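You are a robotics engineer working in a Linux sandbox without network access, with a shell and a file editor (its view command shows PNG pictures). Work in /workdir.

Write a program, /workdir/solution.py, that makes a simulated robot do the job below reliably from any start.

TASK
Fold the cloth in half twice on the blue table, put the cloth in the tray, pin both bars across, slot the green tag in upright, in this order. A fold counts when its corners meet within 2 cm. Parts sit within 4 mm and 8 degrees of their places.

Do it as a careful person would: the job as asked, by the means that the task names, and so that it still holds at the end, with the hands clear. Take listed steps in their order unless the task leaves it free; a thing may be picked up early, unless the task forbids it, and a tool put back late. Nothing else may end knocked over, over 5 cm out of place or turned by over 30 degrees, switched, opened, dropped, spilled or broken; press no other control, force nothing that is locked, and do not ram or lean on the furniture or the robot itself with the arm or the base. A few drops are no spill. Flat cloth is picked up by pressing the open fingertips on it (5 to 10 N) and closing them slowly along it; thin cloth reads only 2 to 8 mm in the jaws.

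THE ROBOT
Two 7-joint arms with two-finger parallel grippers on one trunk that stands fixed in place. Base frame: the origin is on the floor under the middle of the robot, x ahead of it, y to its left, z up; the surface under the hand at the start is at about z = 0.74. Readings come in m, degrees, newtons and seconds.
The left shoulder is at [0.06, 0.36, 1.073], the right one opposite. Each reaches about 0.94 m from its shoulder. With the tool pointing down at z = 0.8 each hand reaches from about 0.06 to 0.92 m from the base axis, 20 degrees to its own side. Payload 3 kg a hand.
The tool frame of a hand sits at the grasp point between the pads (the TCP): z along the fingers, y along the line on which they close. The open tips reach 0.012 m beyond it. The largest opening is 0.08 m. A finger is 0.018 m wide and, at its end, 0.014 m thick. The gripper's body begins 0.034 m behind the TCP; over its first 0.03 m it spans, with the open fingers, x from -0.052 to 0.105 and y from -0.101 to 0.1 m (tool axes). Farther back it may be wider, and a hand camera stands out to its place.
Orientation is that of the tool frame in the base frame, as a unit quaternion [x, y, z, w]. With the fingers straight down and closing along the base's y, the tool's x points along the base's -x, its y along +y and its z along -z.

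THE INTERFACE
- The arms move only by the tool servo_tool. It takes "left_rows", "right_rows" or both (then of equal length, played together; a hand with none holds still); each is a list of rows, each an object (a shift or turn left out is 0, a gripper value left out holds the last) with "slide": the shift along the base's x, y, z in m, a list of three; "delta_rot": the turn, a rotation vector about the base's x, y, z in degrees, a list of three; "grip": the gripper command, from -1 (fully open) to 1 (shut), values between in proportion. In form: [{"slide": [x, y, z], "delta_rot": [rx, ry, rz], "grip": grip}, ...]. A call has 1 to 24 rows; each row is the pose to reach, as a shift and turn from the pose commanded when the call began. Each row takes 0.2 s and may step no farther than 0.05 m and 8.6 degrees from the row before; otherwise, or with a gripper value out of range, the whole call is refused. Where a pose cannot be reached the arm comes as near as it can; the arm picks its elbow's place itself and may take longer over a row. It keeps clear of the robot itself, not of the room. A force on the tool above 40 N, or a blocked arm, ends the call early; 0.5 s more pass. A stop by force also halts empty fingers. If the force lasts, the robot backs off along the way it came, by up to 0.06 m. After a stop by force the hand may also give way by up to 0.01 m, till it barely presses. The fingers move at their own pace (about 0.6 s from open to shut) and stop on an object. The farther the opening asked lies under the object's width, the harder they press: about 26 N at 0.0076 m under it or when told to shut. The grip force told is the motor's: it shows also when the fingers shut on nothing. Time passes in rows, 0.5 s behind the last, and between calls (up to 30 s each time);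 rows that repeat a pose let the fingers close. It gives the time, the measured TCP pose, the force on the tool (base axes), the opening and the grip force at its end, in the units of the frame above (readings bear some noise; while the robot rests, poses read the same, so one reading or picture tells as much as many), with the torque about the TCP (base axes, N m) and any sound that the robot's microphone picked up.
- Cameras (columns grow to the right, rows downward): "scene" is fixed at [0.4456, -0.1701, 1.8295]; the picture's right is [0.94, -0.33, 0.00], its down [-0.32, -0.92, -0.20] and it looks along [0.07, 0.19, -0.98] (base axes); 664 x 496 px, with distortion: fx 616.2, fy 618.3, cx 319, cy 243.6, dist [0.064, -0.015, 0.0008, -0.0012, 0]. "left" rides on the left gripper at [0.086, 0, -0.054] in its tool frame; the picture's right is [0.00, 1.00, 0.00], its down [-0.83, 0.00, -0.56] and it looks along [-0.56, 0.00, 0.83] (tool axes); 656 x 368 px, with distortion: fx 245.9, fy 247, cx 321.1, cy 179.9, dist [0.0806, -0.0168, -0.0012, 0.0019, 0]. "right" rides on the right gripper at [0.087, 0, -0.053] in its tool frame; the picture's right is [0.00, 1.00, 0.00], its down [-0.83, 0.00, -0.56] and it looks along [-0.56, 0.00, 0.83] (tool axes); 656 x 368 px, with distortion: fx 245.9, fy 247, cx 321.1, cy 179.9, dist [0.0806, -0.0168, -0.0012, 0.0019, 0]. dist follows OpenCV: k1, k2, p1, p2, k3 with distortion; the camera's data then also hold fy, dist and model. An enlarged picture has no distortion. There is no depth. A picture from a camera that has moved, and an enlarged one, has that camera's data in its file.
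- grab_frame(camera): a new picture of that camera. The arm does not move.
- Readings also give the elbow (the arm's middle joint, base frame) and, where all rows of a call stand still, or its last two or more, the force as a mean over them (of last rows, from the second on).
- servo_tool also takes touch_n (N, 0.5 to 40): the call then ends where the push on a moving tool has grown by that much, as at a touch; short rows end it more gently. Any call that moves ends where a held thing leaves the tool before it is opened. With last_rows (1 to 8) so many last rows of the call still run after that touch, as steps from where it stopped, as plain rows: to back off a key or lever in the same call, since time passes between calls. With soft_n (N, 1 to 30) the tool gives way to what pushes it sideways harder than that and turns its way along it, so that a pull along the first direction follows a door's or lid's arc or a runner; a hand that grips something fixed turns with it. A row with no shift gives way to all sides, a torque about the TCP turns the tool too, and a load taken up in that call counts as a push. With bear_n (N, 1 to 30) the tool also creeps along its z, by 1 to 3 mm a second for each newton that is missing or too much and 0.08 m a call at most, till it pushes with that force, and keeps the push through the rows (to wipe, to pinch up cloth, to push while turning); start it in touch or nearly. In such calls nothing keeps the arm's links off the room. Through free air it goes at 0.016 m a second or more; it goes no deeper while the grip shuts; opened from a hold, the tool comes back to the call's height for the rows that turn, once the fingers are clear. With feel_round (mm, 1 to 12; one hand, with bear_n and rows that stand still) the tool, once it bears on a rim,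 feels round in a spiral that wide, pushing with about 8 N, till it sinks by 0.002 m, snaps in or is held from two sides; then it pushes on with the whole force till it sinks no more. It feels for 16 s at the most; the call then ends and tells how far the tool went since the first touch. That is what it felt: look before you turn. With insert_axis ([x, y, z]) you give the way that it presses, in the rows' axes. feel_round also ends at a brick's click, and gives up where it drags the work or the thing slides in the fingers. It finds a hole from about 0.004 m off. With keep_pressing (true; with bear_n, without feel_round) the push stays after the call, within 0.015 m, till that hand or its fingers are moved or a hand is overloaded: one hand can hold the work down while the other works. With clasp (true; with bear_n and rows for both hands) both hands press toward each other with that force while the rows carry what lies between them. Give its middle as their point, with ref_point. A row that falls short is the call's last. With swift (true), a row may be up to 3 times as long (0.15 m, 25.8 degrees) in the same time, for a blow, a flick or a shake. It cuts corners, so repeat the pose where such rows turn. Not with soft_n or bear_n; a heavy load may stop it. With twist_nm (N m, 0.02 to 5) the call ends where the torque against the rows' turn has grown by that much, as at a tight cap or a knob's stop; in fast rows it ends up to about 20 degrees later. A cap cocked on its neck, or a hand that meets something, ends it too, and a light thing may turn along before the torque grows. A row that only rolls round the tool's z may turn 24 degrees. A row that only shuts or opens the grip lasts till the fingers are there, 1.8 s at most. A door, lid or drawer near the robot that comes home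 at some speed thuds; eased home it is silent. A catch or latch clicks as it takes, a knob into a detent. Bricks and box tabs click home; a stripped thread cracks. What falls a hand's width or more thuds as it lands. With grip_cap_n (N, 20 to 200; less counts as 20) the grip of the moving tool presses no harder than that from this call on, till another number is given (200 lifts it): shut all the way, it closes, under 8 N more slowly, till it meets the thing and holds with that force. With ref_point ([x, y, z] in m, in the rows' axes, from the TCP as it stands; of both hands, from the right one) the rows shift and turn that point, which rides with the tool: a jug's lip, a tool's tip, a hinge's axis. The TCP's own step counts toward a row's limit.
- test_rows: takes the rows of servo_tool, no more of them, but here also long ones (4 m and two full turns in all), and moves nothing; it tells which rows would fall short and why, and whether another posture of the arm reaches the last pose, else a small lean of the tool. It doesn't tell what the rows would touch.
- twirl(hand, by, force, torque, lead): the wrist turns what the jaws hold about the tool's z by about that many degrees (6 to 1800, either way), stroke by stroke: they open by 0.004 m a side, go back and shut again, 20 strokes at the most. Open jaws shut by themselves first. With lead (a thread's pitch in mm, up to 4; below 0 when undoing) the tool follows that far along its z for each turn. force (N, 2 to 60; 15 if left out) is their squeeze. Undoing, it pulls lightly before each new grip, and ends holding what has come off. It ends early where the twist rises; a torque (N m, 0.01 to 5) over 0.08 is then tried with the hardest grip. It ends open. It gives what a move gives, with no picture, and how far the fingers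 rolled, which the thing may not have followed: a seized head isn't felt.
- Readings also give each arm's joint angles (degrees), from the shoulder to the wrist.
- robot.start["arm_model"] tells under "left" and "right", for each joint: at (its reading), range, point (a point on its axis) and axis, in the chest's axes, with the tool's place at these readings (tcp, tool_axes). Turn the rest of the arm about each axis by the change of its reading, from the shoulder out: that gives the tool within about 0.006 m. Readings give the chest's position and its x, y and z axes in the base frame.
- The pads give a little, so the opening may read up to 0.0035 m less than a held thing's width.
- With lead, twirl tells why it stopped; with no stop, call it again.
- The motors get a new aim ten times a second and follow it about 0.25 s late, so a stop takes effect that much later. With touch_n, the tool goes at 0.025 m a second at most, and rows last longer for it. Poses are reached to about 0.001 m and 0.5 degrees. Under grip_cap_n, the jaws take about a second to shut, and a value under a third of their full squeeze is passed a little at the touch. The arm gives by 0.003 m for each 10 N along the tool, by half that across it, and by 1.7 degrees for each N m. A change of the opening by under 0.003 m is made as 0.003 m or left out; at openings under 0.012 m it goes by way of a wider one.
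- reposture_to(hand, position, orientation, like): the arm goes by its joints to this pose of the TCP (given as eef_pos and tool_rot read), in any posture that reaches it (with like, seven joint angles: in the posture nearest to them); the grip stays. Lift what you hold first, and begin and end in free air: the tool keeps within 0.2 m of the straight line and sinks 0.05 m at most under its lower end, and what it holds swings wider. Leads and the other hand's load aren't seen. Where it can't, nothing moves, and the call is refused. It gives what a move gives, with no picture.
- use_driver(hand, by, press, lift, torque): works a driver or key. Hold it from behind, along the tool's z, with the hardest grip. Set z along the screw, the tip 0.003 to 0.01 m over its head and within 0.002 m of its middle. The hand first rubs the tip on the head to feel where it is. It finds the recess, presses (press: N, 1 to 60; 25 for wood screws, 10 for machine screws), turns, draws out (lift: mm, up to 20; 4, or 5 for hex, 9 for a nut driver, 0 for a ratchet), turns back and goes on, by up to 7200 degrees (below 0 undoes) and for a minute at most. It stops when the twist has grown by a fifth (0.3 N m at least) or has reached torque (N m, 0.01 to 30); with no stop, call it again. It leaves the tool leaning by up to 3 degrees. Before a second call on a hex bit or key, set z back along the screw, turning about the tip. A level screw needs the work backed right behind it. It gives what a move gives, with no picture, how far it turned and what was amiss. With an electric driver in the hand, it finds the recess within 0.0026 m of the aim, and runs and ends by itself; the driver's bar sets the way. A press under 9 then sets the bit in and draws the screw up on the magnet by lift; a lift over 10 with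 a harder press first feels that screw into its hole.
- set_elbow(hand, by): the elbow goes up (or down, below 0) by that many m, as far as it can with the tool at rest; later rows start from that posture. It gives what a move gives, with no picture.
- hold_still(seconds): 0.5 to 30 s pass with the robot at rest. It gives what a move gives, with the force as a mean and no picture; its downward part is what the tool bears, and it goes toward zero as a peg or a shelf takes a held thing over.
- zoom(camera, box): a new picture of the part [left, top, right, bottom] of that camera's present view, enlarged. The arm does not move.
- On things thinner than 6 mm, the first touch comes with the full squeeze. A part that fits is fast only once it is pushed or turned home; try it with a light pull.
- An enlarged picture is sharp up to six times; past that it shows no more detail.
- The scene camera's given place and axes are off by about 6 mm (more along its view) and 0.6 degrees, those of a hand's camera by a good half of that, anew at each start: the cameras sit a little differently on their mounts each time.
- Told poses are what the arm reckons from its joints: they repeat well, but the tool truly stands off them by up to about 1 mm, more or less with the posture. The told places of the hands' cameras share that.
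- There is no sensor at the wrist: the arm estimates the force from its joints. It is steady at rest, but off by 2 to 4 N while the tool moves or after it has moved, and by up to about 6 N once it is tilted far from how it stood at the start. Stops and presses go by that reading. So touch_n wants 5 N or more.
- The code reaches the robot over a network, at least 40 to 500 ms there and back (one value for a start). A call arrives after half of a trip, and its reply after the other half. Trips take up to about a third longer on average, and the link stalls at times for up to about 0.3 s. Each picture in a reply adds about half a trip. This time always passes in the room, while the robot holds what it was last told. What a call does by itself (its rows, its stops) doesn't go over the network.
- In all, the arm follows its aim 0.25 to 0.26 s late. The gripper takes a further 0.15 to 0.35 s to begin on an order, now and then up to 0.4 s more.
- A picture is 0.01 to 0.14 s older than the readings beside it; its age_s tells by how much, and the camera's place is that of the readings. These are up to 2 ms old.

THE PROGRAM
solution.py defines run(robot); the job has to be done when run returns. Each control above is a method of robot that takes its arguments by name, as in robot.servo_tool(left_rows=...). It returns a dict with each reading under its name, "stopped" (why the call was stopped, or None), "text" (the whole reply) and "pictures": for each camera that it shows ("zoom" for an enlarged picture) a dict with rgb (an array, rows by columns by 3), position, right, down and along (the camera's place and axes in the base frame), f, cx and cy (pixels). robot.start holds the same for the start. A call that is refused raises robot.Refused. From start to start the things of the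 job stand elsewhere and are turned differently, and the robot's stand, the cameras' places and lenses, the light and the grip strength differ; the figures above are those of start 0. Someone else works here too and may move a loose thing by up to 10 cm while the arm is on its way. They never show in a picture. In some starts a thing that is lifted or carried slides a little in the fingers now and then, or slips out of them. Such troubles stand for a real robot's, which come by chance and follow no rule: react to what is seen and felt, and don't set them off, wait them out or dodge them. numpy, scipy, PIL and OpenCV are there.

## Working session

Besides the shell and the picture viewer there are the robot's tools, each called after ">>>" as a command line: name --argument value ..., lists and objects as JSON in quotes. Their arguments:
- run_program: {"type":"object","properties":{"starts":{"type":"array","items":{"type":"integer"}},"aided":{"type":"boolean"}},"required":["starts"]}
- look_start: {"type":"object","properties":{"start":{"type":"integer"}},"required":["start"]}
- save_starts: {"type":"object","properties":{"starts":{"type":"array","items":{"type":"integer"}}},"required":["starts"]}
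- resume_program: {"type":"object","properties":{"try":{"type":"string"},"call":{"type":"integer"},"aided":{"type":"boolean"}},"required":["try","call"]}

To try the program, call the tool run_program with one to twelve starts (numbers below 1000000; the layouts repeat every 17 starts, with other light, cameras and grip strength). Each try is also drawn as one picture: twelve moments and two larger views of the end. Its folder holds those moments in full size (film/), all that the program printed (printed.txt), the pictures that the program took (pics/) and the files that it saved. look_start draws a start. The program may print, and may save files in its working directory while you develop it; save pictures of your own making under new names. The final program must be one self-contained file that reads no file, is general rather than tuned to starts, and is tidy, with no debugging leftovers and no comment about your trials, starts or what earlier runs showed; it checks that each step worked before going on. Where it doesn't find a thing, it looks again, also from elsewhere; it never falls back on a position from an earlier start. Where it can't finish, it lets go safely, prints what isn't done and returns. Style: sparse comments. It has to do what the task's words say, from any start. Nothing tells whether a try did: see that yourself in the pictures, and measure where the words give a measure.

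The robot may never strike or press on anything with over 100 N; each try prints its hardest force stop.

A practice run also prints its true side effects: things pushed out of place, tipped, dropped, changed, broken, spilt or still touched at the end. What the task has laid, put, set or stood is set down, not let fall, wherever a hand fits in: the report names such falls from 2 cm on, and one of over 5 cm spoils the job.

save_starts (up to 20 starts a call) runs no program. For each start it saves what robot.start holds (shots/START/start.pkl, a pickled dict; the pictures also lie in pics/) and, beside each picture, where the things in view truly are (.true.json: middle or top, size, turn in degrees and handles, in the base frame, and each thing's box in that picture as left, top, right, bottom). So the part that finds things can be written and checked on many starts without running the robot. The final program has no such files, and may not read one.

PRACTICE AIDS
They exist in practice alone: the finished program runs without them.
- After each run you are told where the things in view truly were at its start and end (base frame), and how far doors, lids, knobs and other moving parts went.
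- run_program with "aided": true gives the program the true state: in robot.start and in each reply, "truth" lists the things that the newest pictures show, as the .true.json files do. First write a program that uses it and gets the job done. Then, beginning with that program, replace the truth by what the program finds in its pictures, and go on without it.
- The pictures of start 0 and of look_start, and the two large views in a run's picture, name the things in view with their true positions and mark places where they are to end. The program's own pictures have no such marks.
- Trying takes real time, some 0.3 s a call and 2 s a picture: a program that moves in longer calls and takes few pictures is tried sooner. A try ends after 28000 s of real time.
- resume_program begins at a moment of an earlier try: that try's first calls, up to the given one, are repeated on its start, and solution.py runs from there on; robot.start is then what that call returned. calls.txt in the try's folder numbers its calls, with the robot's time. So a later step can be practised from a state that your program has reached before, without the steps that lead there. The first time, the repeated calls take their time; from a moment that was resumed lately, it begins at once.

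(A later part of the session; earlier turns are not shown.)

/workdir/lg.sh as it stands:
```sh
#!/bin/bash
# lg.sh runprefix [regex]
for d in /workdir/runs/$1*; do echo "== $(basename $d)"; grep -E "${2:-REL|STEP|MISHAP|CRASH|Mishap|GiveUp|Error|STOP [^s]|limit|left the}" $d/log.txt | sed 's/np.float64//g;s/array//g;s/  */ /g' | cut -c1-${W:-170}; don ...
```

>>> run_program --starts '[70,71,72,76,77,78,79,82]' --aided true

```text
start 70: the program ran to its end; ended at 640 s after 293 calls; force stops 1, the hardest at 40 N; side effects: none; picture: runs/097_start70/film.png
truly, at the start (base frame, m): cloth middle [0.58, -0.229, 0.741], its own corners [[0.445, -0.042, 0.741], [0.446, -0.402, 0.742], [0.706, -0.411, 0.741], [0.705, -0.051, 0.741]], 100% lying open; blue table top [0.699, 0.215, 0.74], turned -90.0 degrees; tray top [0.595, 0.115, 0.744], turned -90.0 degrees; keeper bar middle [0.741, -0.248, 0.748], turned -88.0 degrees; keeper bar middle [0.829, -0.296, 0.748], turned 100.0 degrees; green tag middle [0.755, -0.07, 0.78], turned -90.0 degrees; tray middle [0.589, 0.115, 0.767], turned -90.0 degrees; leaflet middle [0.893, 0.225, 0.873], turned -90.0 degrees; swatch pad middle [0.65, 0.315, 0.752], turned -180.0 degrees; binding roll middle [0.51, 0.315, 0.756], turned 90.0 degrees; red tag middle [0.815, -0.07, 0.78], turned -90.0 degrees; brown mailer right inner wall middle [0.57, 0.413, 0.741], turned to 0.0 degrees (shut 90.0, open 0.0); brown mailer right wall top middle [0.57, 0.445, 0.741], turned to 0.0 degrees (shut 90.0, open 0.0); brown mailer right back ear middle [0.662, 0.482, 0.741], turned to 0.0 degrees (shut 90.0, open 0.0); brown mailer right outer wall middle [0.57, 0.477, 0.741], turned to 0.0 degrees (shut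 90.0, open 0.0); brown mailer right lid wing middle [0.756, 0.497, 0.741], turned to 0.0 degrees (shut 90.0, open 0.0)
truly, at the end (base frame, m): cloth middle [0.607, 0.134, 0.754], its own corners [[0.528, 0.187, 0.748], [0.534, 0.196, 0.747], [0.53, 0.2, 0.745], [0.542, 0.2, 0.749]], 22% lying open; blue table top [0.699, 0.215, 0.74], turned -90.0 degrees; tray top [0.595, 0.115, 0.744], turned -90.0 degrees; keeper bar middle [0.545, 0.116, 0.783], turned -90.0 degrees; keeper bar middle [0.644, 0.116, 0.783], turned 90.0 degrees; green tag middle [0.46, 0.114, 0.779], turned -90.0 degrees; brown mailer right front ear middle [0.478, 0.482, 0.741], turned to -0.0 degrees (shut 90.0, open 0.0); brown mailer front wall middle [0.477, 0.61, 0.741], turned to 0.0 degrees (shut 90.0, open 0.0); brown mailer right outer wall middle [0.57, 0.477, 0.741], turned to 0.0 degrees (shut 90.0, open 0.0); brown mailer right wall top middle [0.57, 0.445, 0.741], turned to 0.0 degrees (shut 90.0, open 0.0); brown mailer right inner wall middle [0.57, 0.413, 0.741], turned to 0.0 degrees (shut 90.0, open 0.0); brown mailer middle [0.57, 0.61, 0.741], turned -90.0 degrees; binding roll middle [0.51, 0.315, 0.756], turned 90.0 degrees; brown mailer left front ear middle [0.478, 0.738, 0.741], turned to -0.0 degrees (shut 90.0, open 0.0); brown mailer right back ear middle [0.662, 0.482, 0.741], turned to 0.0 degrees (shut 90.0, open 0.0); brown mailer back wall middle [0.663, 0.61, 0.741], turned to -0.0 degrees (shut 90.0, open 0.0)
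truly, parts that move: brown mailer right inner wall turns from 90 (shut) to 0 (open) degrees: 0 at the start, 0 to 0 on the way, 0 at the end; brown mailer right wall top turns from 90 (shut) to 0 (open) degrees: 0 at the start, 0 to 0 on the way, 0 at the end; brown mailer right back ear turns from 90 (shut) to 0 (open) degrees: 0 at the start, 0 to 0 on the way, 0 at the end; brown mailer right outer wall turns from 90 (shut) to 0 (open) degrees: 0 at the start, 0 to 0 on the way, 0 at the end; brown mailer right lid wing turns from 90 (shut) to 0 (open) degrees: 0 at the start, 0 to 0 on the way, 0 at the end; brown mailer front wall turns from 90 (shut) to 0 (open) degrees: 0 at the start, 0 to 0 on the way, 0 at the end; brown mailer left front ear turns from 90 (shut) to 0 (open) degrees: -0 at the start, -0 to -0 on the way, -0 at the end; brown mailer back wall turns from 90 (shut) to 0 (open) degrees: -0 at the start, -0 to -0 on the way, -0 at the end

start 71: the program ran to its end; ended at 102 s after 54 calls; force stops 0; side effects: none; picture: runs/097_start71/film.png
truly, at the start (base frame, m): cloth middle [0.554, -0.097, 0.741], its own corners [[0.432, 0.098, 0.741], [0.409, -0.261, 0.742], [0.667, -0.287, 0.741], [0.691, 0.072, 0.741]], 100% lying open; blue table top [0.699, 0.365, 0.74], turned -90.0 degrees; tray top [0.595, 0.265, 0.744], turned -90.0 degrees; keeper bar middle [0.845, -0.051, 0.748], turned 90.0 degrees; keeper bar middle [0.786, -0.096, 0.748], turned -88.0 degrees; green tag middle [0.755, 0.08, 0.78], turned -90.0 degrees; tray middle [0.589, 0.265, 0.767], turned -90.0 degrees; binding roll middle [0.51, 0.465, 0.756], turned 90.0 degrees; label roll middle [0.94, -0.155, 0.76], turned 90.0 degrees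; label roll middle [0.948, -0.23, 0.76], turned 90.0 degrees; red tag middle [0.815, 0.08, 0.78], turned -90.0 degrees; swatch pad middle [0.65, 0.465, 0.752], turned -180.0 degrees; label roll middle [0.948, -0.08, 0.76], turned 90.0 degrees
truly, at the end (base frame, m): cloth middle [0.631, -0.083, 0.742], its own corners [[0.689, 0.104, 0.741], [0.69, -0.254, 0.741], [0.693, -0.264, 0.742], [0.688, 0.095, 0.743]], 53% lying open; blue table top [0.699, 0.365, 0.74], turned -90.0 degrees; tray top [0.595, 0.265, 0.744], turned -90.0 degrees; keeper bar middle [0.798, -0.145, 0.748], turned 88.0 degrees; keeper bar middle [0.776, -0.096, 0.748], turned -92.0 degrees; green tag middle [0.755, 0.08, 0.78], turned -90.0 degrees; binding roll middle [0.51, 0.465, 0.756], turned 90.0 degrees; brown mailer right front ear middle [0.478, 0.632, 0.741], turned to -0.0 degrees (shut 90.0, open 0.0); brown mailer right inner wall middle [0.57, 0.564, 0.741], turned to 0.0 degrees (shut 90.0, open 0.0); brown mailer right wall top middle [0.57, 0.595, 0.741], turned to 0.0 degrees (shut 90.0, open 0.0); brown mailer right outer wall middle [0.57, 0.628, 0.741], turned to 0.0 degrees (shut 90.0, open 0.0); tray middle [0.589, 0.265, 0.767], turned -90.0 degrees; swatch pad middle [0.65, 0.465, 0.752], turned -180.0 degrees; red tag middle [0.815, 0.08, 0.78], turned -90.0 degrees; brown mailer front wall middle [0.477, 0.76, 0.741], turned to 0.0 degrees (shut 90.0, open 0.0); brown mailer right back ear middle [0.662, 0.632, 0.741], turned to 0.0 degrees (shut 90.0, open 0.0)
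truly, parts that move: brown mailer right front ear turns from 90 (shut) to 0 (open) degrees: -0 at the start, -0 to -0 on the way, -0 at the end; brown mailer right inner wall turns from 90 (shut) to 0 (open) degrees: 0 at the start, 0 to 0 on the way, 0 at the end; brown mailer right wall top turns from 90 (shut) to 0 (open) degrees: 0 at the start, 0 to 0 on the way, 0 at the end; brown mailer right outer wall turns from 90 (shut) to 0 (open) degrees: 0 at the start, 0 to 0 on the way, 0 at the end; brown mailer front wall turns from 90 (shut) to 0 (open) degrees: 0 at the start, 0 to 0 on the way, 0 at the end; brown mailer right back ear turns from 90 (shut) to 0 (open) degrees: 0 at the start, 0 to 0 on the way, 0 at the end

start 72: the program ran to its end; ended at 364 s after 225 calls; force stops 0; side effects: ks bar is still touched; picture: runs/097_start72/film.png
truly, at the start (base frame, m): cloth middle [0.523, -0.036, 0.741], its own corners [[0.398, 0.158, 0.741], [0.38, -0.202, 0.742], [0.639, -0.224, 0.741], [0.657, 0.135, 0.741]], 100% lying open; blue table top [0.649, 0.415, 0.74], turned -90.0 degrees; tray top [0.545, 0.315, 0.744], turned -90.0 degrees; keeper bar middle [0.705, -0.045, 0.748], turned -92.0 degrees; keeper bar middle [0.76, -0.064, 0.748], turned -92.0 degrees; green tag middle [0.705, 0.13, 0.78], turned -90.0 degrees; tray middle [0.539, 0.315, 0.767], turned -90.0 degrees; swatch pad middle [0.6, 0.515, 0.752], turned -180.0 degrees; binding roll middle [0.46, 0.515, 0.756], turned 90.0 degrees; leaflet middle [0.843, 0.425, 0.873], turned -90.0 degrees; brown mailer right inner wall middle [0.52, 0.613, 0.741], turned to 0.0 degrees (shut 90.0, open 0.0); brown mailer right wall top middle [0.52, 0.645, 0.741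], turned to 0.0 degrees (shut 90.0, open 0.0); label roll middle [0.89, -0.105, 0.76], turned 90.0 degrees; red tag middle [0.765, 0.13, 0.78], turned -90.0 degrees; label roll middle [0.898, -0.18, 0.76], turned 90.0 degrees; label roll middle [0.898, -0.03, 0.76], turned 90.0 degrees
truly, at the end (base frame, m): cloth middle [0.481, 0.013, 0.751], its own corners [[0.549, 0.092, 0.741], [0.431, 0.082, 0.743], [0.439, 0.087, 0.741], [0.535, 0.068, 0.748]], 20% lying open; blue table top [0.649, 0.415, 0.74], turned -90.0 degrees; tray top [0.545, 0.315, 0.744], turned -90.0 degrees; keeper bar middle [0.705, -0.045, 0.748], turned -92.0 degrees; keeper bar middle [0.439, -0.032, 0.982], turned -90.0 degrees; green tag middle [0.705, 0.13, 0.78], turned -90.0 degrees; tray middle [0.539, 0.315, 0.767], turned -90.0 degrees; red tag middle [0.765, 0.13, 0.78], turned -90.0 degrees
truly, parts that move: brown mailer right inner wall turns from 90 (shut) to 0 (open) degrees: 0 at the start, 0 to 0 on the way, 0 at the end; brown mailer right wall top turns from 90 (shut) to 0 (open) degrees: 0 at the start, 0 to 0 on the way, 0 at the end; brown mailer right outer wall turns from 90 (shut) to 0 (open) degrees: 0 at the start, 0 to 0 on the way, 0 at the end; brown mailer right back ear turns from 90 (shut) to 0 (open) degrees: 0 at the start, 0 to 0 on the way, 0 at the end; brown mailer front wall turns from 90 (shut) to 0 (open) degrees: 0 at the start, 0 to 0 on the way, 0 at the end

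start 76: the program ran to its end; ended at 233 s after 124 calls; force stops 0; side effects: ks bar is still touched; ticking is still touched; picture: runs/097_start76/film.png
truly, at the start (base frame, m): cloth middle [0.508, -0.187, 0.741], its own corners [[0.381, 0.005, 0.741], [0.367, -0.355, 0.742], [0.626, -0.373, 0.741], [0.64, -0.014, 0.741]], 100% lying open; blue table top [0.649, 0.265, 0.74], turned -90.0 degrees; tray top [0.545, 0.165, 0.744], turned -90.0 degrees; keeper bar middle [0.807, -0.222, 0.748], turned -88.0 degrees; keeper bar middle [0.74, -0.225, 0.748], turned -100.0 degrees; green tag middle [0.705, -0.02, 0.78], turned -90.0 degrees; leaflet middle [0.843, 0.275, 0.873], turned -90.0 degrees; tray middle [0.539, 0.165, 0.767], turned -90.0 degrees; red tag middle [0.765, -0.02, 0.78], turned -90.0 degrees; swatch pad middle [0.6, 0.365, 0.752], turned -180.0 degrees; binding roll middle [0.46, 0.365, 0.756], turned 90.0 degrees
truly, at the end (base frame, m): cloth middle [0.511, -0.132, 0.756], its own corners [[0.442, -0.068, 0.744], [0.434, -0.084, 0.743], [0.439, -0.072, 0.741], [0.459, -0.066, 0.746]], 22% lying open; keeper bar middle [0.807, -0.222, 0.748], turned -88.0 degrees; keeper bar middle [0.537, -0.194, 0.782], turned -90.0 degrees; green tag middle [0.705, -0.02, 0.78], turned -90.0 degrees; red tag middle [0.765, -0.02, 0.78], turned -90.0 degrees; tray middle [0.539, 0.165, 0.767], turned -90.0 degrees; label roll middle [0.89, -0.105, 0.76], turned 90.0 degrees; label roll middle [0.89, -0.255, 0.76], turned 90.0 degrees; label roll middle [0.898, -0.33, 0.76], turned 90.0 degrees; label roll middle [0.898, -0.18, 0.76], turned 90.0 degrees
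truly, parts that move: brown mailer right front ear turns from 90 (shut) to 0 (open) degrees: -0 at the start, -0 to -0 on the way, -0 at the end; brown mailer right wall top turns from 90 (shut) to 0 (open) degrees: 0 at the start, 0 to 0 on the way, 0 at the end; brown mailer right outer wall turns from 90 (shut) to 0 (open) degrees: 0 at the start, 0 to 0 on the way, 0 at the end; brown mailer right inner wall turns from 90 (shut) to 0 (open) degrees: 0 at the start, 0 to 0 on the way, 0 at the end; brown mailer front wall turns from 90 (shut) to 0 (open) degrees: 0 at the start, 0 to 0 on the way, 0 at the end; brown mailer right back ear turns from 90 (shut) to 0 (open) degrees: 0 at the start, 0 to 0 on the way, 0 at the end; brown mailer back wall turns from 90 (shut) to 0 (open) degrees: -0 at the start, -0 to -0 on the way, -0 at the end

start 77: the program ran to its end; ended at 179 s after 83 calls; force stops 2, the hardest at 40 N; side effects: none; picture: runs/097_start77/film.png
truly, at the start (base frame, m): cloth middle [0.566, -0.136, 0.741], its own corners [[0.44, 0.057, 0.741], [0.424, -0.303, 0.742], [0.683, -0.323, 0.741], [0.699, 0.036, 0.741]], 100% lying open; blue table top [0.699, 0.315, 0.74], turned -90.0 degrees; tray top [0.595, 0.215, 0.744], turned -90.0 degrees; keeper bar middle [0.76, -0.179, 0.748], turned -87.0 degrees; keeper bar middle [0.876, -0.097, 0.748], turned -90.0 degrees; green tag middle [0.755, 0.03, 0.78], turned -90.0 degrees; tray middle [0.589, 0.215, 0.767], turned -90.0 degrees; swatch pad middle [0.65, 0.415, 0.752], turned -180.0 degrees; leaflet middle [0.893, 0.325, 0.873], turned -90.0 degrees; binding roll middle [0.51, 0.415, 0.756], turned 90.0 degrees; brown mailer right inner wall middle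 [0.57, 0.514, 0.741], turned to 0.0 degrees (shut 90.0, open 0.0); red tag middle [0.815, 0.03, 0.78], turned -90.0 degrees; brown mailer right wall top middle [0.57, 0.545, 0.741], turned to 0.0 degrees (shut 90.0, open 0.0); brown mailer right back ear middle [0.662, 0.582, 0.741], turned to 0.0 degrees (shut 90.0, open 0.0); brown mailer right outer wall middle [0.57, 0.578, 0.741], turned to 0.0 degrees (shut 90.0, open 0.0)
truly, at the end (base frame, m): cloth middle [0.631, -0.134, 0.742], its own corners [[0.689, 0.054, 0.741], [0.69, -0.306, 0.741], [0.693, -0.315, 0.742], [0.687, 0.044, 0.743]], 53% lying open; blue table top [0.699, 0.315, 0.74], turned -90.0 degrees; tray top [0.595, 0.215, 0.744], turned -90.0 degrees; keeper bar middle [0.771, -0.219, 0.748], turned -70.0 degrees; keeper bar middle [0.88, -0.096, 0.748], turned -88.0 degrees; green tag middle [0.755, 0.03, 0.78], turned -90.0 degrees; label roll middle [0.948, -0.28, 0.76], turned 90.0 degrees; label roll middle [0.94, -0.205, 0.76], turned 90.0 degrees; label roll middle [0.948, -0.13, 0.76], turned 90.0 degrees; label roll middle [0.94, -0.055, 0.76], turned 90.0 degrees; binding roll middle [0.51, 0.415, 0.756], turned 90.0 degrees; brown mailer right front ear middle [0.478, 0.582, 0.741], turned to -0.0 degrees (shut 90.0, open 0.0); brown mailer right inner wall middle [0.57, 0.514, 0.741], turned to 0.0 degrees (shut 90.0, open 0.0); brown mailer right wall top middle [0.57, 0.545, 0.741], turned to 0.0 degrees (shut 90.0, open 0.0); red tag middle [0.815, 0.03, 0.78], turned -90.0 degrees; brown mailer right outer wall middle [0.57, 0.578, 0.741], turned to 0.0 degrees (shut 90.0, open 0.0)
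truly, parts that move: brown mailer right inner wall turns from 90 (shut) to 0 (open) degrees: 0 at the start, 0 to 0 on the way, 0 at the end; brown mailer right wall top turns from 90 (shut) to 0 (open) degrees: 0 at the start, 0 to 0 on the way, 0 at the end; brown mailer right back ear turns from 90 (shut) to 0 (open) degrees: 0 at the start, 0 to 0 on the way, 0 at the end; brown mailer right outer wall turns from 90 (shut) to 0 (open) degrees: 0 at the start, 0 to 0 on the way, 0 at the end; brown mailer back wall turns from 90 (shut) to 0 (open) degrees: -0 at the start, -0 to -0 on the way, -0 at the end; brown mailer right front ear turns from 90 (shut) to 0 (open) degrees: -0 at the start, -0 to -0 on the way, -0 at the end; brown mailer front wall turns from 90 (shut) to 0 (open) degrees: 0 at the start, 0 to 0 on the way, 0 at the end

start 78: the program ran to its end; ended at 159 s after 76 calls; force stops 0; side effects: none; picture: runs/097_start78/film.png
truly, at the start (base frame, m): cloth middle [0.568, -0.076, 0.741], its own corners [[0.423, 0.103, 0.741], [0.443, -0.256, 0.742], [0.704, -0.25, 0.741], [0.684, 0.108, 0.741]], 100% lying open; blue table top [0.699, 0.365, 0.74], turned -90.0 degrees; tray top [0.595, 0.265, 0.744], turned -90.0 degrees; keeper bar middle [0.739, -0.153, 0.748], turned -88.0 degrees; keeper bar middle [0.849, -0.006, 0.748], turned -92.0 degrees; green tag middle [0.755, 0.08, 0.78], turned -90.0 degrees; tray middle [0.589, 0.265, 0.767], turned -90.0 degrees; red tag middle [0.815, 0.08, 0.78], turned -90.0 degrees; binding roll middle [0.51, 0.465, 0.756], turned 90.0 degrees; swatch pad middle [0.65, 0.465, 0.752], turned -180.0 degrees; label roll middle [0.948, -0.23, 0.76], turned 90.0 degrees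; label roll middle [0.94, -0.155, 0.76], turned 90.0 degrees; leaflet middle [0.893, 0.375, 0.873], turned -90.0 degrees; label roll middle [0.948, -0.08, 0.76], turned 90.0 degrees; brown mailer right inner wall middle [0.57, 0.564, 0.741], turned to 0.0 degrees (shut 90.0, open 0.0); label roll middle [0.94, -0.005, 0.76], turned 90.0 degrees
truly, at the end (base frame, m): cloth middle [0.628, -0.084, 0.742], its own corners [[0.687, 0.103, 0.741], [0.687, -0.257, 0.741], [0.691, -0.264, 0.742], [0.683, 0.095, 0.743]], 54% lying open; blue table top [0.699, 0.365, 0.74], turned -90.0 degrees; tray top [0.595, 0.265, 0.744], turned -90.0 degrees; keeper bar middle [0.802, -0.092, 0.748], turned -89.0 degrees; keeper bar middle [0.849, -0.006, 0.748], turned -92.0 degrees; green tag middle [0.755, 0.08, 0.78], turned -90.0 degrees; label roll middle [0.948, -0.23, 0.76], turned 90.0 degrees; label roll middle [0.94, -0.155, 0.76], turned 90.0 degrees; label roll middle [0.948, -0.08, 0.76], turned 90.0 degrees; binding roll middle [0.51, 0.465, 0.756], turned 90.0 degrees; label roll middle [0.94, -0.005, 0.76], turned 90.0 degrees; brown mailer right front ear middle [0.478, 0.632, 0.741], turned to -0.0 degrees (shut 90.0, open 0.0); red tag middle [0.815, 0.08, 0.78], turned -90.0 degrees; brown mailer right inner wall middle [0.57, 0.564, 0.741], turned to 0.0 degrees (shut 90.0, open 0.0); brown mailer right wall top middle [0.57, 0.595, 0.741], turned to 0.0 degrees (shut 90.0, open 0.0); brown mailer right outer wall middle [0.57, 0.628, 0.741], turned to 0.0 degrees (shut 90.0, open 0.0)
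truly, parts that move: brown mailer right inner wall turns from 90 (shut) to 0 (open) degrees: 0 at the start, 0 to 0 on the way, 0 at the end; brown mailer right front ear turns from 90 (shut) to 0 (open) degrees: -0 at the start, -0 to -0 on the way, -0 at the end; brown mailer right wall top turns from 90 (shut) to 0 (open) degrees: 0 at the start, 0 to 0 on the way, 0 at the end; brown mailer right outer wall turns from 90 (shut) to 0 (open) degrees: 0 at the start, 0 to 0 on the way, 0 at the end; brown mailer front wall turns from 90 (shut) to 0 (open) degrees: 0 at the start, 0 to 0 on the way, 0 at the end; brown mailer right back ear turns from 90 (shut) to 0 (open) degrees: 0 at the start, 0 to 0 on the way, 0 at the end

start 79: the program ran to its end; ended at 412 s after 243 calls; force stops 0; side effects: ks bar is still touched; picture: runs/097_start79/film.png
truly, at the start (base frame, m): cloth middle [0.546, -0.108, 0.741], its own corners [[0.408, 0.076, 0.741], [0.415, -0.284, 0.742], [0.675, -0.287, 0.741], [0.668, 0.072, 0.741]], 100% lying open; blue table top [0.699, 0.365, 0.74], turned -90.0 degrees; tray top [0.595, 0.265, 0.744], turned -90.0 degrees; keeper bar middle [0.747, -0.086, 0.748], turned -95.0 degrees; keeper bar middle [0.883, -0.171, 0.748], turned 90.0 degrees; green tag middle [0.755, 0.08, 0.78], turned -90.0 degrees; tray middle [0.589, 0.265, 0.767], turned -90.0 degrees; binding roll middle [0.51, 0.465, 0.756], turned 90.0 degrees; swatch pad middle [0.65, 0.465, 0.752], turned -180.0 degrees; brown mailer right inner wall middle [0.57, 0.564, 0.741], turned to 0.0 degrees (shut 90.0, open 0.0); leaflet middle [0.893, 0.375, 0.873], turned -90.0 degrees; brown mailer right wall top middle [0.57, 0.595,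 0.741], turned to 0.0 degrees (shut 90.0, open 0.0); brown mailer right outer wall middle [0.57, 0.628, 0.741], turned to 0.0 degrees (shut 90.0, open 0.0); red tag middle [0.815, 0.08, 0.78], turned -90.0 degrees; brown mailer right front ear middle [0.478, 0.632, 0.741], turned to -0.0 degrees (shut 90.0, open 0.0); brown mailer right back ear middle [0.662, 0.632, 0.741], turned to 0.0 degrees (shut 90.0, open 0.0)
truly, at the end (base frame, m): cloth middle [0.494, -0.009, 0.911], its own corners [[0.46, 0.046, 0.873], [0.501, 0.039, 0.785], [0.502, 0.055, 0.782], [0.46, 0.048, 0.881]], 11% lying open; blue table top [0.699, 0.365, 0.74], turned -90.0 degrees; tray top [0.595, 0.265, 0.744], turned -90.0 degrees; keeper bar middle [0.49, -0.088, 0.984], turned -90.0 degrees; keeper bar middle [0.883, -0.171, 0.748], turned 90.0 degrees; green tag middle [0.755, 0.08, 0.78], turned -90.0 degrees; tray middle [0.589, 0.265, 0.767], turned -90.0 degrees; red tag middle [0.815, 0.08, 0.78], turned -90.0 degrees; binding roll middle [0.51, 0.465, 0.756], turned 90.0 degrees
truly, parts that move: brown mailer right inner wall turns from 90 (shut) to 0 (open) degrees: 0 at the start, 0 to 0 on the way, 0 at the end; brown mailer right wall top turns from 90 (shut) to 0 (open) degrees: 0 at the start, 0 to 0 on the way, 0 at the end; brown mailer right outer wall turns from 90 (shut) to 0 (open) degrees: 0 at the start, 0 to 0 on the way, 0 at the end; brown mailer right front ear turns from 90 (shut) to 0 (open) degrees: -0 at the start, -0 to -0 on the way, -0 at the end; brown mailer right back ear turns from 90 (shut) to 0 (open) degrees: 0 at the start, 0 to 0 on the way, 0 at the end; brown mailer front wall turns from 90 (shut) to 0 (open) degrees: 0 at the start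, 0 to 0 on the way, 0 at the end

start 82: the program ran to its end; ended at 494 s after 239 calls; force stops 0; side effects: ks bar is still touched; picture: runs/097_start82/film.png
truly, at the start (base frame, m): cloth middle [0.53, -0.129, 0.741], its own corners [[0.395, 0.058, 0.741], [0.396, -0.302, 0.742], [0.656, -0.311, 0.741], [0.655, 0.049, 0.741]], 100% lying open; blue table top [0.649, 0.315, 0.74], turned -90.0 degrees; tray top [0.545, 0.215, 0.744], turned -90.0 degrees; keeper bar middle [0.713, -0.155, 0.748], turned 91.0 degrees; keeper bar middle [0.816, -0.103, 0.748], turned -80.0 degrees; green tag middle [0.705, 0.03, 0.78], turned -90.0 degrees; tray middle [0.539, 0.215, 0.767], turned -90.0 degrees; swatch pad middle [0.6, 0.415, 0.752], turned -180.0 degrees; binding roll middle [0.46, 0.415, 0.756], turned 90.0 degrees; leaflet middle [0.843, 0.325, 0.873], turned -90.0 degrees; red tag middle [0.765, 0.03, 0.78], turned -90.0 degrees; brown mailer right inner wall middle [0.52, 0.513, 0.741], turned to 0.0 degrees (shut 90.0, open 0.0); brown mailer right wall top middle [0.52, 0.545, 0.741], turned to 0.0 degrees (shut 90.0, open 0.0); label roll middle [0.898, -0.28, 0.76], turned 90.0 degrees; label roll middle [0.89, -0.205, 0.76], turned 90.0 degrees; brown mailer right outer wall middle [0.52, 0.577, 0.741], turned to 0.0 degrees (shut 90.0, open 0.0)
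truly, at the end (base frame, m): cloth middle [0.444, -0.05, 0.924], its own corners [[0.417, 0.005, 0.886], [0.452, 0.002, 0.8], [0.455, 0.0, 0.784], [0.419, 0.021, 0.909]], 11% lying open; blue table top [0.649, 0.315, 0.74], turned -90.0 degrees; tray top [0.545, 0.215, 0.744], turned -90.0 degrees; keeper bar middle [0.439, -0.136, 1.001], turned 90.0 degrees; keeper bar middle [0.816, -0.103, 0.748], turned -80.0 degrees; green tag middle [0.705, 0.03, 0.78], turned -90.0 degrees; tray middle [0.539, 0.215, 0.767], turned -90.0 degrees; red tag middle [0.765, 0.03, 0.78], turned -90.0 degrees; binding roll middle [0.46, 0.415, 0.756], turned 90.0 degrees
truly, parts that move: brown mailer right inner wall turns from 90 (shut) to 0 (open) degrees: 0 at the start, 0 to 0 on the way, 0 at the end; brown mailer right wall top turns from 90 (shut) to 0 (open) degrees: 0 at the start, 0 to 0 on the way, 0 at the end; brown mailer right outer wall turns from 90 (shut) to 0 (open) degrees: 0 at the start, 0 to 0 on the way, 0 at the end; brown mailer right back ear turns from 90 (shut) to 0 (open) degrees: 0 at the start, 0 to 0 on the way, 0 at the end; brown mailer back wall turns from 90 (shut) to 0 (open) degrees: -0 at the start, -0 to -0 on the way, -0 at the end; brown mailer right lid wing turns from 90 (shut) to 0 (open) degrees: 0 at the start, 0 to 0 on the way, 0 at the end; brown mailer right front ear turns from 90 (shut) to 0 (open) degrees: -0 at the start, -0 to -0 on the way, -0 at the end; brown mailer front wall turns from 90 (shut) to 0 (open) degrees: 0 at the start, 0 to 0 on the way, 0 at the end
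```

```bash
cd /workdir; W=130 ./lg.sh 097 "MISHAP|STOP [^s]|REL free|REL END" | grep -v "^ *[0-9.]* mv" | cut -c1-120; for d in runs/097*; do grep CRASH $d/log.txt | sed 's/.*|\([^|]*|[^|]*\)$/\1/' | sed "s|^|$d |"; done
```

```text
== 097_start70
 271.7 REL free x -100 -114 -104 -101 | u 215 206 199 210 | L 19 20 21 23 | GAP 17 top 0.78 p26
 347.7 REL free x -81 -97 -93 -97 | u 224 213 212 214 | L 46 47 48 50 | GAP 19 top 0.8 p36
 419.3 REL free x -81 -95 -90 -93 | u 235 222 231 235 | L 45 46 47 49 | GAP 19 top 0.802 p45
 426.5 REL free x -82 -96 -90 -93 | u 425 412 421 425 | L 44 45 46 48 | GAP 19 top 0.791 p46
 526.1 MISHAP <lambda> the bar was moved
 640.1 REL END x -704 -691 -700 -704 | u 124 109 115 112 | L 301 302 303 305 | GAP 19 top 0.775 p63
== 097_start71
== 097_start72
 209.7 REL free x -87 -103 -110 -105 | u 206 203 184 199 | L 17 20 20 22 | GAP 32 top 0.785 p25
 258.8 REL free x -75 -90 -116 -106 | u 207 206 190 202 | L 17 19 20 22 | GAP 44 top 0.776 p32
 309.9 REL free x -47 -58 -109 -102 | u 204 208 221 227 | L -3 -6 20 22 | GAP 68 top 0.778 p40
 337.8 MISHAP clamp the cloth is not seen hanging from the rod
 346.6 MISHAP clamp the cloth is not seen hanging from the rod
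 355.4 MISHAP clamp the cloth is not seen hanging from the rod
 364.2 MISHAP clamp the cloth is not seen hanging from the rod
== 097_start76
 90.5 MISHAP lay_out_rod stopped in row 5 (right hand): the held thing left the tool; the commanded pose is now the meas
 233.4 STOP ['left hand out of reach, approached as far as the arm can: row 1 (row 1: the arm would meet the other arm; 
== 097_start77
 106.1 MISHAP lay_out_rod stopped in row 1 (right hand): the force on the tool passed its limit at 40 N (the readings ar
 141.5 MISHAP lay_out_rod the bar was moved
 158.4 MISHAP lay_out_rod the bar was moved
 175.7 MISHAP lay_out_rod stopped in row 1 (right hand): the force on the tool passed its limit at 40 N (the readings ar
== 097_start78
 100.5 MISHAP lay_out_rod the bar was moved
 119.2 MISHAP lay_out_rod the bar was moved
 137.4 MISHAP lay_out_rod the bar was moved
 155.7 MISHAP lay_out_rod the bar was missed
== 097_start79
 88.8 MISHAP lay_out_rod the bar was moved
 228.5 REL free x -78 -92 -112 -106 | u 206 206 184 202 | L 17 21 19 22 | GAP 41 top 0.798 p27
 280.6 REL free x -72 -88 -109 -104 | u 207 200 193 199 | L 18 19 19 22 | GAP 40 top 0.779 p34
 328.1 REL free x -82 -101 -105 -110 | u 209 203 201 199 | L 19 20 21 23 | GAP 30 top 0.791 p41
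 376.8 REL free x -85 -100 -108 -110 | u 221 217 209 213 | L 18 20 20 23 | GAP 27 top 0.79 p49
 400.2 MISHAP clamp the rod's tip is not to be seen
 403.9 MISHAP clamp the rod's tip is not to be seen
 407.6 MISHAP clamp the rod's tip is not to be seen
 411.5 MISHAP clamp the rod's tip is not to be seen
== 097_start82
 256.4 REL free x -90 -105 -108 -103 | u 214 208 189 208 | L 17 20 20 22 | GAP 31 top 0.795 p26
 314.9 REL free x -94 -112 -108 -103 | u 221 212 204 211 | L 19 19 21 22 | GAP 22 top 0.782 p33
 387.0 REL free x -77 -98 -86 -94 | u 229 216 219 218 | L 47 48 48 50 | GAP 24 top 0.8 p43
 452.8 REL free x -84 -102 -93 -100 | u 233 218 231 233 | L 48 48 49 51 | GAP 24 top 0.8 p51
 477.2 MISHAP clamp the rod's tip is not to be seen
 482.4 MISHAP clamp the rod's tip is not to be seen
 487.6 MISHAP clamp the rod's tip is not to be seen
 493.2 MISHAP clamp the rod's tip is not to be seen
runs/097_start71  <run_path>.GiveUp: a bar is not to be seen | 
runs/097_start72  <run_path>.GiveUp: the cloth is not seen hanging from the rod | 
runs/097_start76  <run_path>.Mishap: out of reach | 
runs/097_start77  <run_path>.GiveUp: stopped in row 1 (right hand): the force on the tool passed its limit at 40 N (the readings are from after the stop); the commanded pose is now the measured one | 
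runs/097_start78  <run_path>.GiveUp: the bar was missed | 
runs/097_start79  <run_path>.GiveUp: the rod's tip is not to be seen | 
runs/097_start82  <run_path>.GiveUp: the rod's tip is not to be seen | 
```

```bash
cd /workdir && ls && wc -l src/*.py && cat mk.sh lg.sh seg.sh ed.py dev/r3.py
```

```text
__pycache__
ck
crop.py
dev
ed.py
geo.py
last.sh
lg.sh
mk.sh
mont.py
p.py
pics
res.sh
runs
seg.sh
shots
solution.py
src
src_bak1
src_bak2
src_bak3
src_bak4
src_bak5
src_bak6
start0
t_a.py
t_bars.py
t_c.py
t_cal.py
t_gap.py
t_hem.py
t_hem2.py
t_hole.py
t_hole2.py
t_ik.py
t_ik2.py
t_lays.py
t_lib.py
t_pin.py
t_s.py
t_st.py
t_tab.py
t_tip.py
t_tip2.py
t_tip3.py
t_tray.py
t_v.py
view
  144 src/a_base.py
  142 src/b_see.py
  258 src/c_find.py
  163 src/d_arms.py
   77 src/dbg.py
  713 src/e_job.py
   14 src/f_run.py
 1511 total
#!/bin/bash
# dev build: mk.sh extra files
cd /workdir; cat src/a_base.py src/dbg.py src/b_see.py src/c_find.py src/d_arms.py src/e_job.py "$@" > solution.py; python -m py_compile solution.py
#!/bin/bash
# lg.sh runprefix [regex]
for d in /workdir/runs/$1*; do echo "== $(basename $d)"; grep -E "${2:-REL|STEP|MISHAP|CRASH|Mishap|GiveUp|Error|STOP [^s]|limit|left the}" $d/log.txt | sed 's/np.float64//g;s/array//g;s/  */ /g' | cut -c1-${W:-170}; done
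#!/bin/bash
# seg.sh run t0 t1 [filter-out]
awk -v a=$2 -v b=$3 '$1>=a && $1<=b' /workdir/runs/$1/log.txt | grep -vE "${4:-hole score|hem mark|end width|^ *[0-9.]* bar 0|rod score|^ *[0-9.]* tray 0}" | sed 's/np.float64//g;s/array//g;s/  */ /g;s/\[ /[/g' | cut -c1-${W:-170}
import re
def sub(f,a,b,n=1):
    s=open(f).read(); assert a in s,(f,a); open(f,'w').write(s.replace(a,b,n))
def method(f,name,new):
    s=open(f).read(); m=re.search(r'    def %s\(self.*?(?=\n    def |\n    # |\Z)'%name,s,re.S); assert m,name
    new=new.strip('\n')
    open(f,'w').write(s[:m.start()]+new+'\n'+s[m.end():] if new else s[:m.start()]+s[m.end()+1:])
def func(f,name,new):
    s=open(f).read(); m=re.search(r'^def %s\(.*?(?=\n\n\S|\Z)'%name,s,re.S|re.M); assert m,name
    new=new.strip('\n')
    open(f,'w').write(s[:m.start()]+new+'\n'+s[m.end():] if new else s[:m.start()]+s[m.end()+2:])
B,S,F,A,J,D=['/workdir/src/'+f for f in ('a_base.py','b_see.py','c_find.py','d_arms.py','e_job.py','dbg.py')]


def run(robot):
    robot = Counted(robot); job = Job(robot); arms = job.arms
    A = lambda n, *h: (n, lambda: job.attempt(getattr(job, n), *h))
    P = lambda n: (n, getattr(job, n))
    try:
        steps(robot, job, [P("prepare"), A("fold_lengthwise", *HANDS), P("hang_on_rod"), P("fold_crosswise"), P("stow"), P("pin_bars"), A("slot_tag", *HANDS)])
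        arms.home(*HANDS); say(job, "END")
    except Exception:
        import traceback; note("CRASH", traceback.format_exc()[-500:].replace("\n", " | "))
```

```bash
cd /workdir && cat src/a_base.py src/b_see.py
```

```text
"""Fold a cloth twice, lay it in the tray, pin both bars across it and slot the green tag in.

The second fold is made over one of the bars, which then carries the cloth to the tray.
"""
import re
from contextlib import suppress
from itertools import permutations, product

import cv2
import numpy as np
from scipy.ndimage import map_coordinates, median_filter
from scipy.optimize import least_squares
from scipy.spatial.transform import Rotation

X, Y, Z = np.eye(3)
HANDS = ("left", "right")
SIDE = {"left": 1, "right": -1}
SHOULDER = {"left": np.array([0.06, 0.36, 1.073]), "right": np.array([0.06, -0.36, 1.073])}
CAMERA = np.array([0.086, 0, -0.054])
CAMERA_AXES = np.array([[0, 1, 0], [-0.83, 0, -0.56], [-0.56, 0, 0.83]])
FINGER_ROW = 228
STRETCH = 0.705

TABLE = 0.74
CLOTH = (0.26, 0.36)
BAR = (0.25, 0.022)
BAR_HEIGHT = 0.016
HOLE = 0.113
BAR_GRIP = TABLE + 0.0155
BAR_PITCH = -6
ROD_GRIP = 0.085
ROD_LEAD = 0.029
SPAN = 0.16
EDGE = 0.195
LEGS = 0.338
HANG = 0.995
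MEET = 0.02
SLACKS = (0, 0.001, 0.002, 0.003)
TRAY = (0.257, 0.207)
RIM = TABLE + 0.035
PINS = (-0.05, 0.05)
POCKET = -0.135
TAG = (0.05, 0.07)
TAG_THICKNESS = 0.004
TAG_TOP = TABLE + 0.075
TAG_GRIP = TAG_TOP - 0.012


class GiveUp(Exception):
    """The job cannot be finished."""


class Mishap(Exception):
    """A move did not go as planned; the step may be tried again."""


def vec(*values):
    return np.array(values, float)


def unit(v):
    return v / np.linalg.norm(v)


def level(p, z):
    return vec(p[0], p[1], z)


def heading(yaw):
    return vec(np.cos(np.radians(yaw)), np.sin(np.radians(yaw)), 0)


def bearing(v):
    return float(np.degrees(np.arctan2(v[1], v[0])))


def wrap(angle, period=360):
    return (angle + period / 2) % period - period / 2


def spin(axis, angle):
    return Rotation.from_rotvec(axis * angle, degrees=True)


def facing(yaw, pitch=0.0):
    """Fingers down and closing across `yaw`; the camera rides behind, and rises with `pitch`."""
    return spin(Z, yaw) * spin(Y, pitch + 180)


def yaw_of(turn):
    return bearing(turn.apply(Y)) - 90


def wrist_yaw(hand, turn):
    """The yaw of a turn, counted within the range that this wrist can sweep."""
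    centre = -90 if hand == "left" else 70
    return centre + wrap(yaw_of(turn) - centre)


def opposed(hand, course, pitch):
    """The turn with which the hands face each other, the right one looking along `course`."""
    return facing(course - 180 * (hand == "left"), pitch)


def walk(offsets, step):
    """Evenly spaced points along a chain of offsets from the origin."""
    chain = np.array([np.zeros(3), *offsets])
    way = np.r_[0, np.cumsum(np.linalg.norm(np.diff(chain, axis=0), axis=1))]
    marks = np.linspace(0, way[-1], int(np.ceil(way[-1] / step)) + 1)[1:]
    return np.transpose([np.interp(marks, way, part) for part in chain.T])


def opening(width):
    return float(np.clip(1 - width / 0.04, -1, 1))


def outside(a, b, size):
    """Signed distance from the outline of a centred rectangle."""
    return np.maximum(np.abs(a) - size[0] / 2, np.abs(b) - size[1] / 2)


def gap_to(points, thing, size):
    """Signed distance from the outline of a thing, given as (middle, heading)."""
    offset = points - thing[0]
    return outside(offset @ heading(thing[1]), offset @ heading(thing[1] + 90), size)


def stretch(hand, position, turn):
    """How far the wrist is from the shoulder in this pose."""
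    along = turn.apply(Z)
    offset = position - 0.207 * along - SHOULDER[hand]
    return float(np.hypot(offset @ along, np.linalg.norm(np.cross(offset, along)) - 0.088))


def leaning(hand, position, turn, pivot, axis=None, most=40):
    """The pose, swung about the pivot no further than it takes to bring it within reach."""
    outward = np.cross(level(pivot - SHOULDER[hand], 0), Z)
    axis = unit(outward) if axis is None else axis * np.sign(axis @ outward)
    for angle in range(most + 1):
        swing = spin(axis, angle)
        pose = pivot + swing.apply(position - pivot), swing * turn
        if stretch(hand, *pose) <= STRETCH:
            break
    return pose


class View:
    """A picture and its camera; `mount` corrects the camera's told turn (rad) and place (m)."""

    def __init__(self, picture, mount=np.zeros(6), jaws=np.inf):
        self.picture, self.rgb, self.jaws = picture, picture["rgb"].astype(np.float32), jaws
        self.remount(mount)

    def remount(self, mount):
        told = np.array([self.picture[k] for k in ("right", "down", "along")], float)
        self.axes = Rotation.from_rotvec(mount[:3]).as_matrix() @ told
        self.eye = np.array(self.picture["position"], float) + mount[3:] @ told

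    def project(self, points):
        c = self.picture
        k1, k2, p1, p2, k3 = c.get("dist", np.zeros(5))
        q = (points - self.eye) @ self.axes.T
        x, y = np.clip(np.moveaxis(q[..., :2] / np.maximum(q[..., 2:], 1e-6), -1, 0), -1.6, 1.6)
        r = x * x + y * y
        gain = 1 + r * (k1 + r * (k2 + r * k3))
        return (c["cx"] + c["f"] * (x * gain + 2 * p1 * x * y + p2 * (r + 2 * x * x)),
                c["cy"] + c.get("fy", c["f"]) * (y * gain + 2 * p2 * x * y + p1 * (r + 2 * y * y)))

    def shows(self, points):
        u, v = self.project(points)
        clear = (v < FINGER_ROW) | (np.abs(u - self.picture["cx"]) < 1170 * (self.jaws - 0.02))
        return clear & (u > 1) & (v > 1) & (u < self.rgb.shape[1] - 2) & (v < self.rgb.shape[0] - 2)


class Plan:
    """A view redrawn to scale on a plane: rows run along `first`, columns along `second`."""

    def __init__(self, view, centre, reach, step, first=X, second=None):
        self.centre, self.step, self.first = centre, step, first
        self.second = np.cross(Z, first) if second is None else second
        self.half = np.round(np.array(reach) / step).astype(int)
        self.points = self.at(*np.indices(2 * self.half + 1))
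        u, v = (a.astype(np.float32) for a in view.project(self.points))
        self.rgb = np.maximum(cv2.remap(view.rgb, u, v, cv2.INTER_CUBIC, borderMode=cv2.BORDER_REPLICATE), 1)
        self.seen = view.shows(self.points)

    def at(self, row, column):
        return self.centre + self.step * (np.multiply.outer(row - self.half[0], self.first)
                                          + np.multiply.outer(column - self.half[1], self.second))

    def index(self, points):
        return [(points - self.centre) @ axis / self.step + half
                for axis, half in zip((self.first, self.second), self.half)]

    def blur(self, image, sigma):
        return cv2.GaussianBlur(image.astype(np.float32), (0, 0), sigma / self.step)

    def match(self, image, shape, reach, turns):
        """The best place and turn of a template shape(along, across), and its score."""
        span = np.arange(-int(reach / self.step), int(reach / self.step) + 1) * self.step
        a, b = np.meshgrid(span, span, indexing="ij")
        image = (image * self.seen).astype(np.float32)
        best = None
        for turn in turns:
            c, s, _ = heading(turn)
            kernel = shape(c * a + s * b, c * b - s * a).astype(np.float32)
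            score = cv2.filter2D(image, -1, kernel / np.abs(kernel).sum(), borderType=cv2.BORDER_CONSTANT)
            if best is None or score.max() > best[2]:
                best = (self.at(*np.unravel_index(score.argmax(), score.shape)),
                        bearing(self.first) + turn, float(score.max()))
        return best


def ramp(x, low, high):
    return np.clip((x - low) / (high - low), 0, 1)


def contrast(rgb, first, second):
    return (rgb[..., first] - rgb[..., second]) / (rgb[..., first] + rgb[..., second] + 8)


def blueness(rgb):
    return ramp(contrast(rgb, 2, 0), -0.02, 0.06) * ramp(rgb[..., 2], 45, 70)


def yellowness(rgb):
    return ramp(contrast(rgb, 1, 2), 0.2, 0.32) * (np.abs(contrast(rgb, 0, 1) - 0.07) < 0.12)


def greenness(rgb):
    return ramp(np.minimum(contrast(rgb, 1, 0), contrast(rgb, 1, 2)), 0.05, 0.15)


def tint(plan, first, second):
    rgb = plan.blur(plan.rgb, 0.0004) + 4
    return np.log(rgb[..., first] / rgb[..., second])


def patches(mask, least):
    """The mask without its specks of fewer pixels."""
    _, labels, stats, _ = cv2.connectedComponentsWithStats(mask.astype(np.uint8))
    return (labels > 0) & (stats[labels, cv2.CC_STAT_AREA] >= least)


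def table_colour(plan):
    blue = plan.seen & (contrast(plan.rgb, 2, 0) > 0.07)
    return np.median(plan.rgb[blue if blue.any() else ...].reshape(-1, 3), axis=0)


def edge_shape(size, width):
    def shape(a, b):
        d = outside(a, b, size) / width
        return -d * np.exp(-d * d)
    return shape


def find_mount(views, middle, yaw):
    """The camera correction under which all views of the flat cloth agree, if there is one."""
    def mismatch(mount):
        samples = []
        for view, plan, layer, (eye, axes) in zip(views, plans, layers, told):
            view.remount(mount)
            rays = (points - view.eye) @ view.axes.T @ axes
            hits = eye + rays * (middle[2] - eye[2]) / rays[:, 2:]
            samples.append(map_coordinates(layer, plan.index(hits), order=1, mode="nearest"))
        return np.concatenate([(samples[i] - samples[j])[shown[i] & shown[j]]
                               for i in range(len(views)) for j in range(i)])

    middle, half = level(middle, TABLE + 0.002), np.array(CLOTH) / 2
    told = [(view.eye, view.axes) for view in views]
    plans = [Plan(view, middle, half + 0.05, 0.001, heading(yaw)) for view in views]
    lights = [np.log(plan.rgb[..., 0] + plan.rgb[..., 2] + 10) for plan in plans]
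    grid = (slice(35, -35, 3),) * 2
    points = plans[0].points[grid].reshape(-1, 3)
    shown = [(plan.blur(plan.seen, 0.008) > 0.97)[grid].ravel() for plan in plans]
    usual = np.repeat([0.006, 0.003], 3)
    for mount in np.r_[np.zeros((1, 6)), 2 * np.diag(usual), -2 * np.diag(usual)]:
        for sigma, doubt in ((0.006, 4), (0.002, 1)):
            layers = [plan.blur(light, sigma) - plan.blur(light, 2.5 * sigma) for plan, light in zip(plans, lights)]
            layers = [layer / layer[grid].ravel()[seen].std() for layer, seen in zip(layers, shown)]
            mount = least_squares(lambda m: np.r_[mismatch(m), doubt * m / usual], mount, x_scale=usual,
                                  loss="soft_l1", f_scale=0.5, max_nfev=12).x
        if np.std(mismatch(mount)) < 0.45:
            note("mismatch", np.std(mismatch(mount)))  # dbg
            return mount
    return None
```

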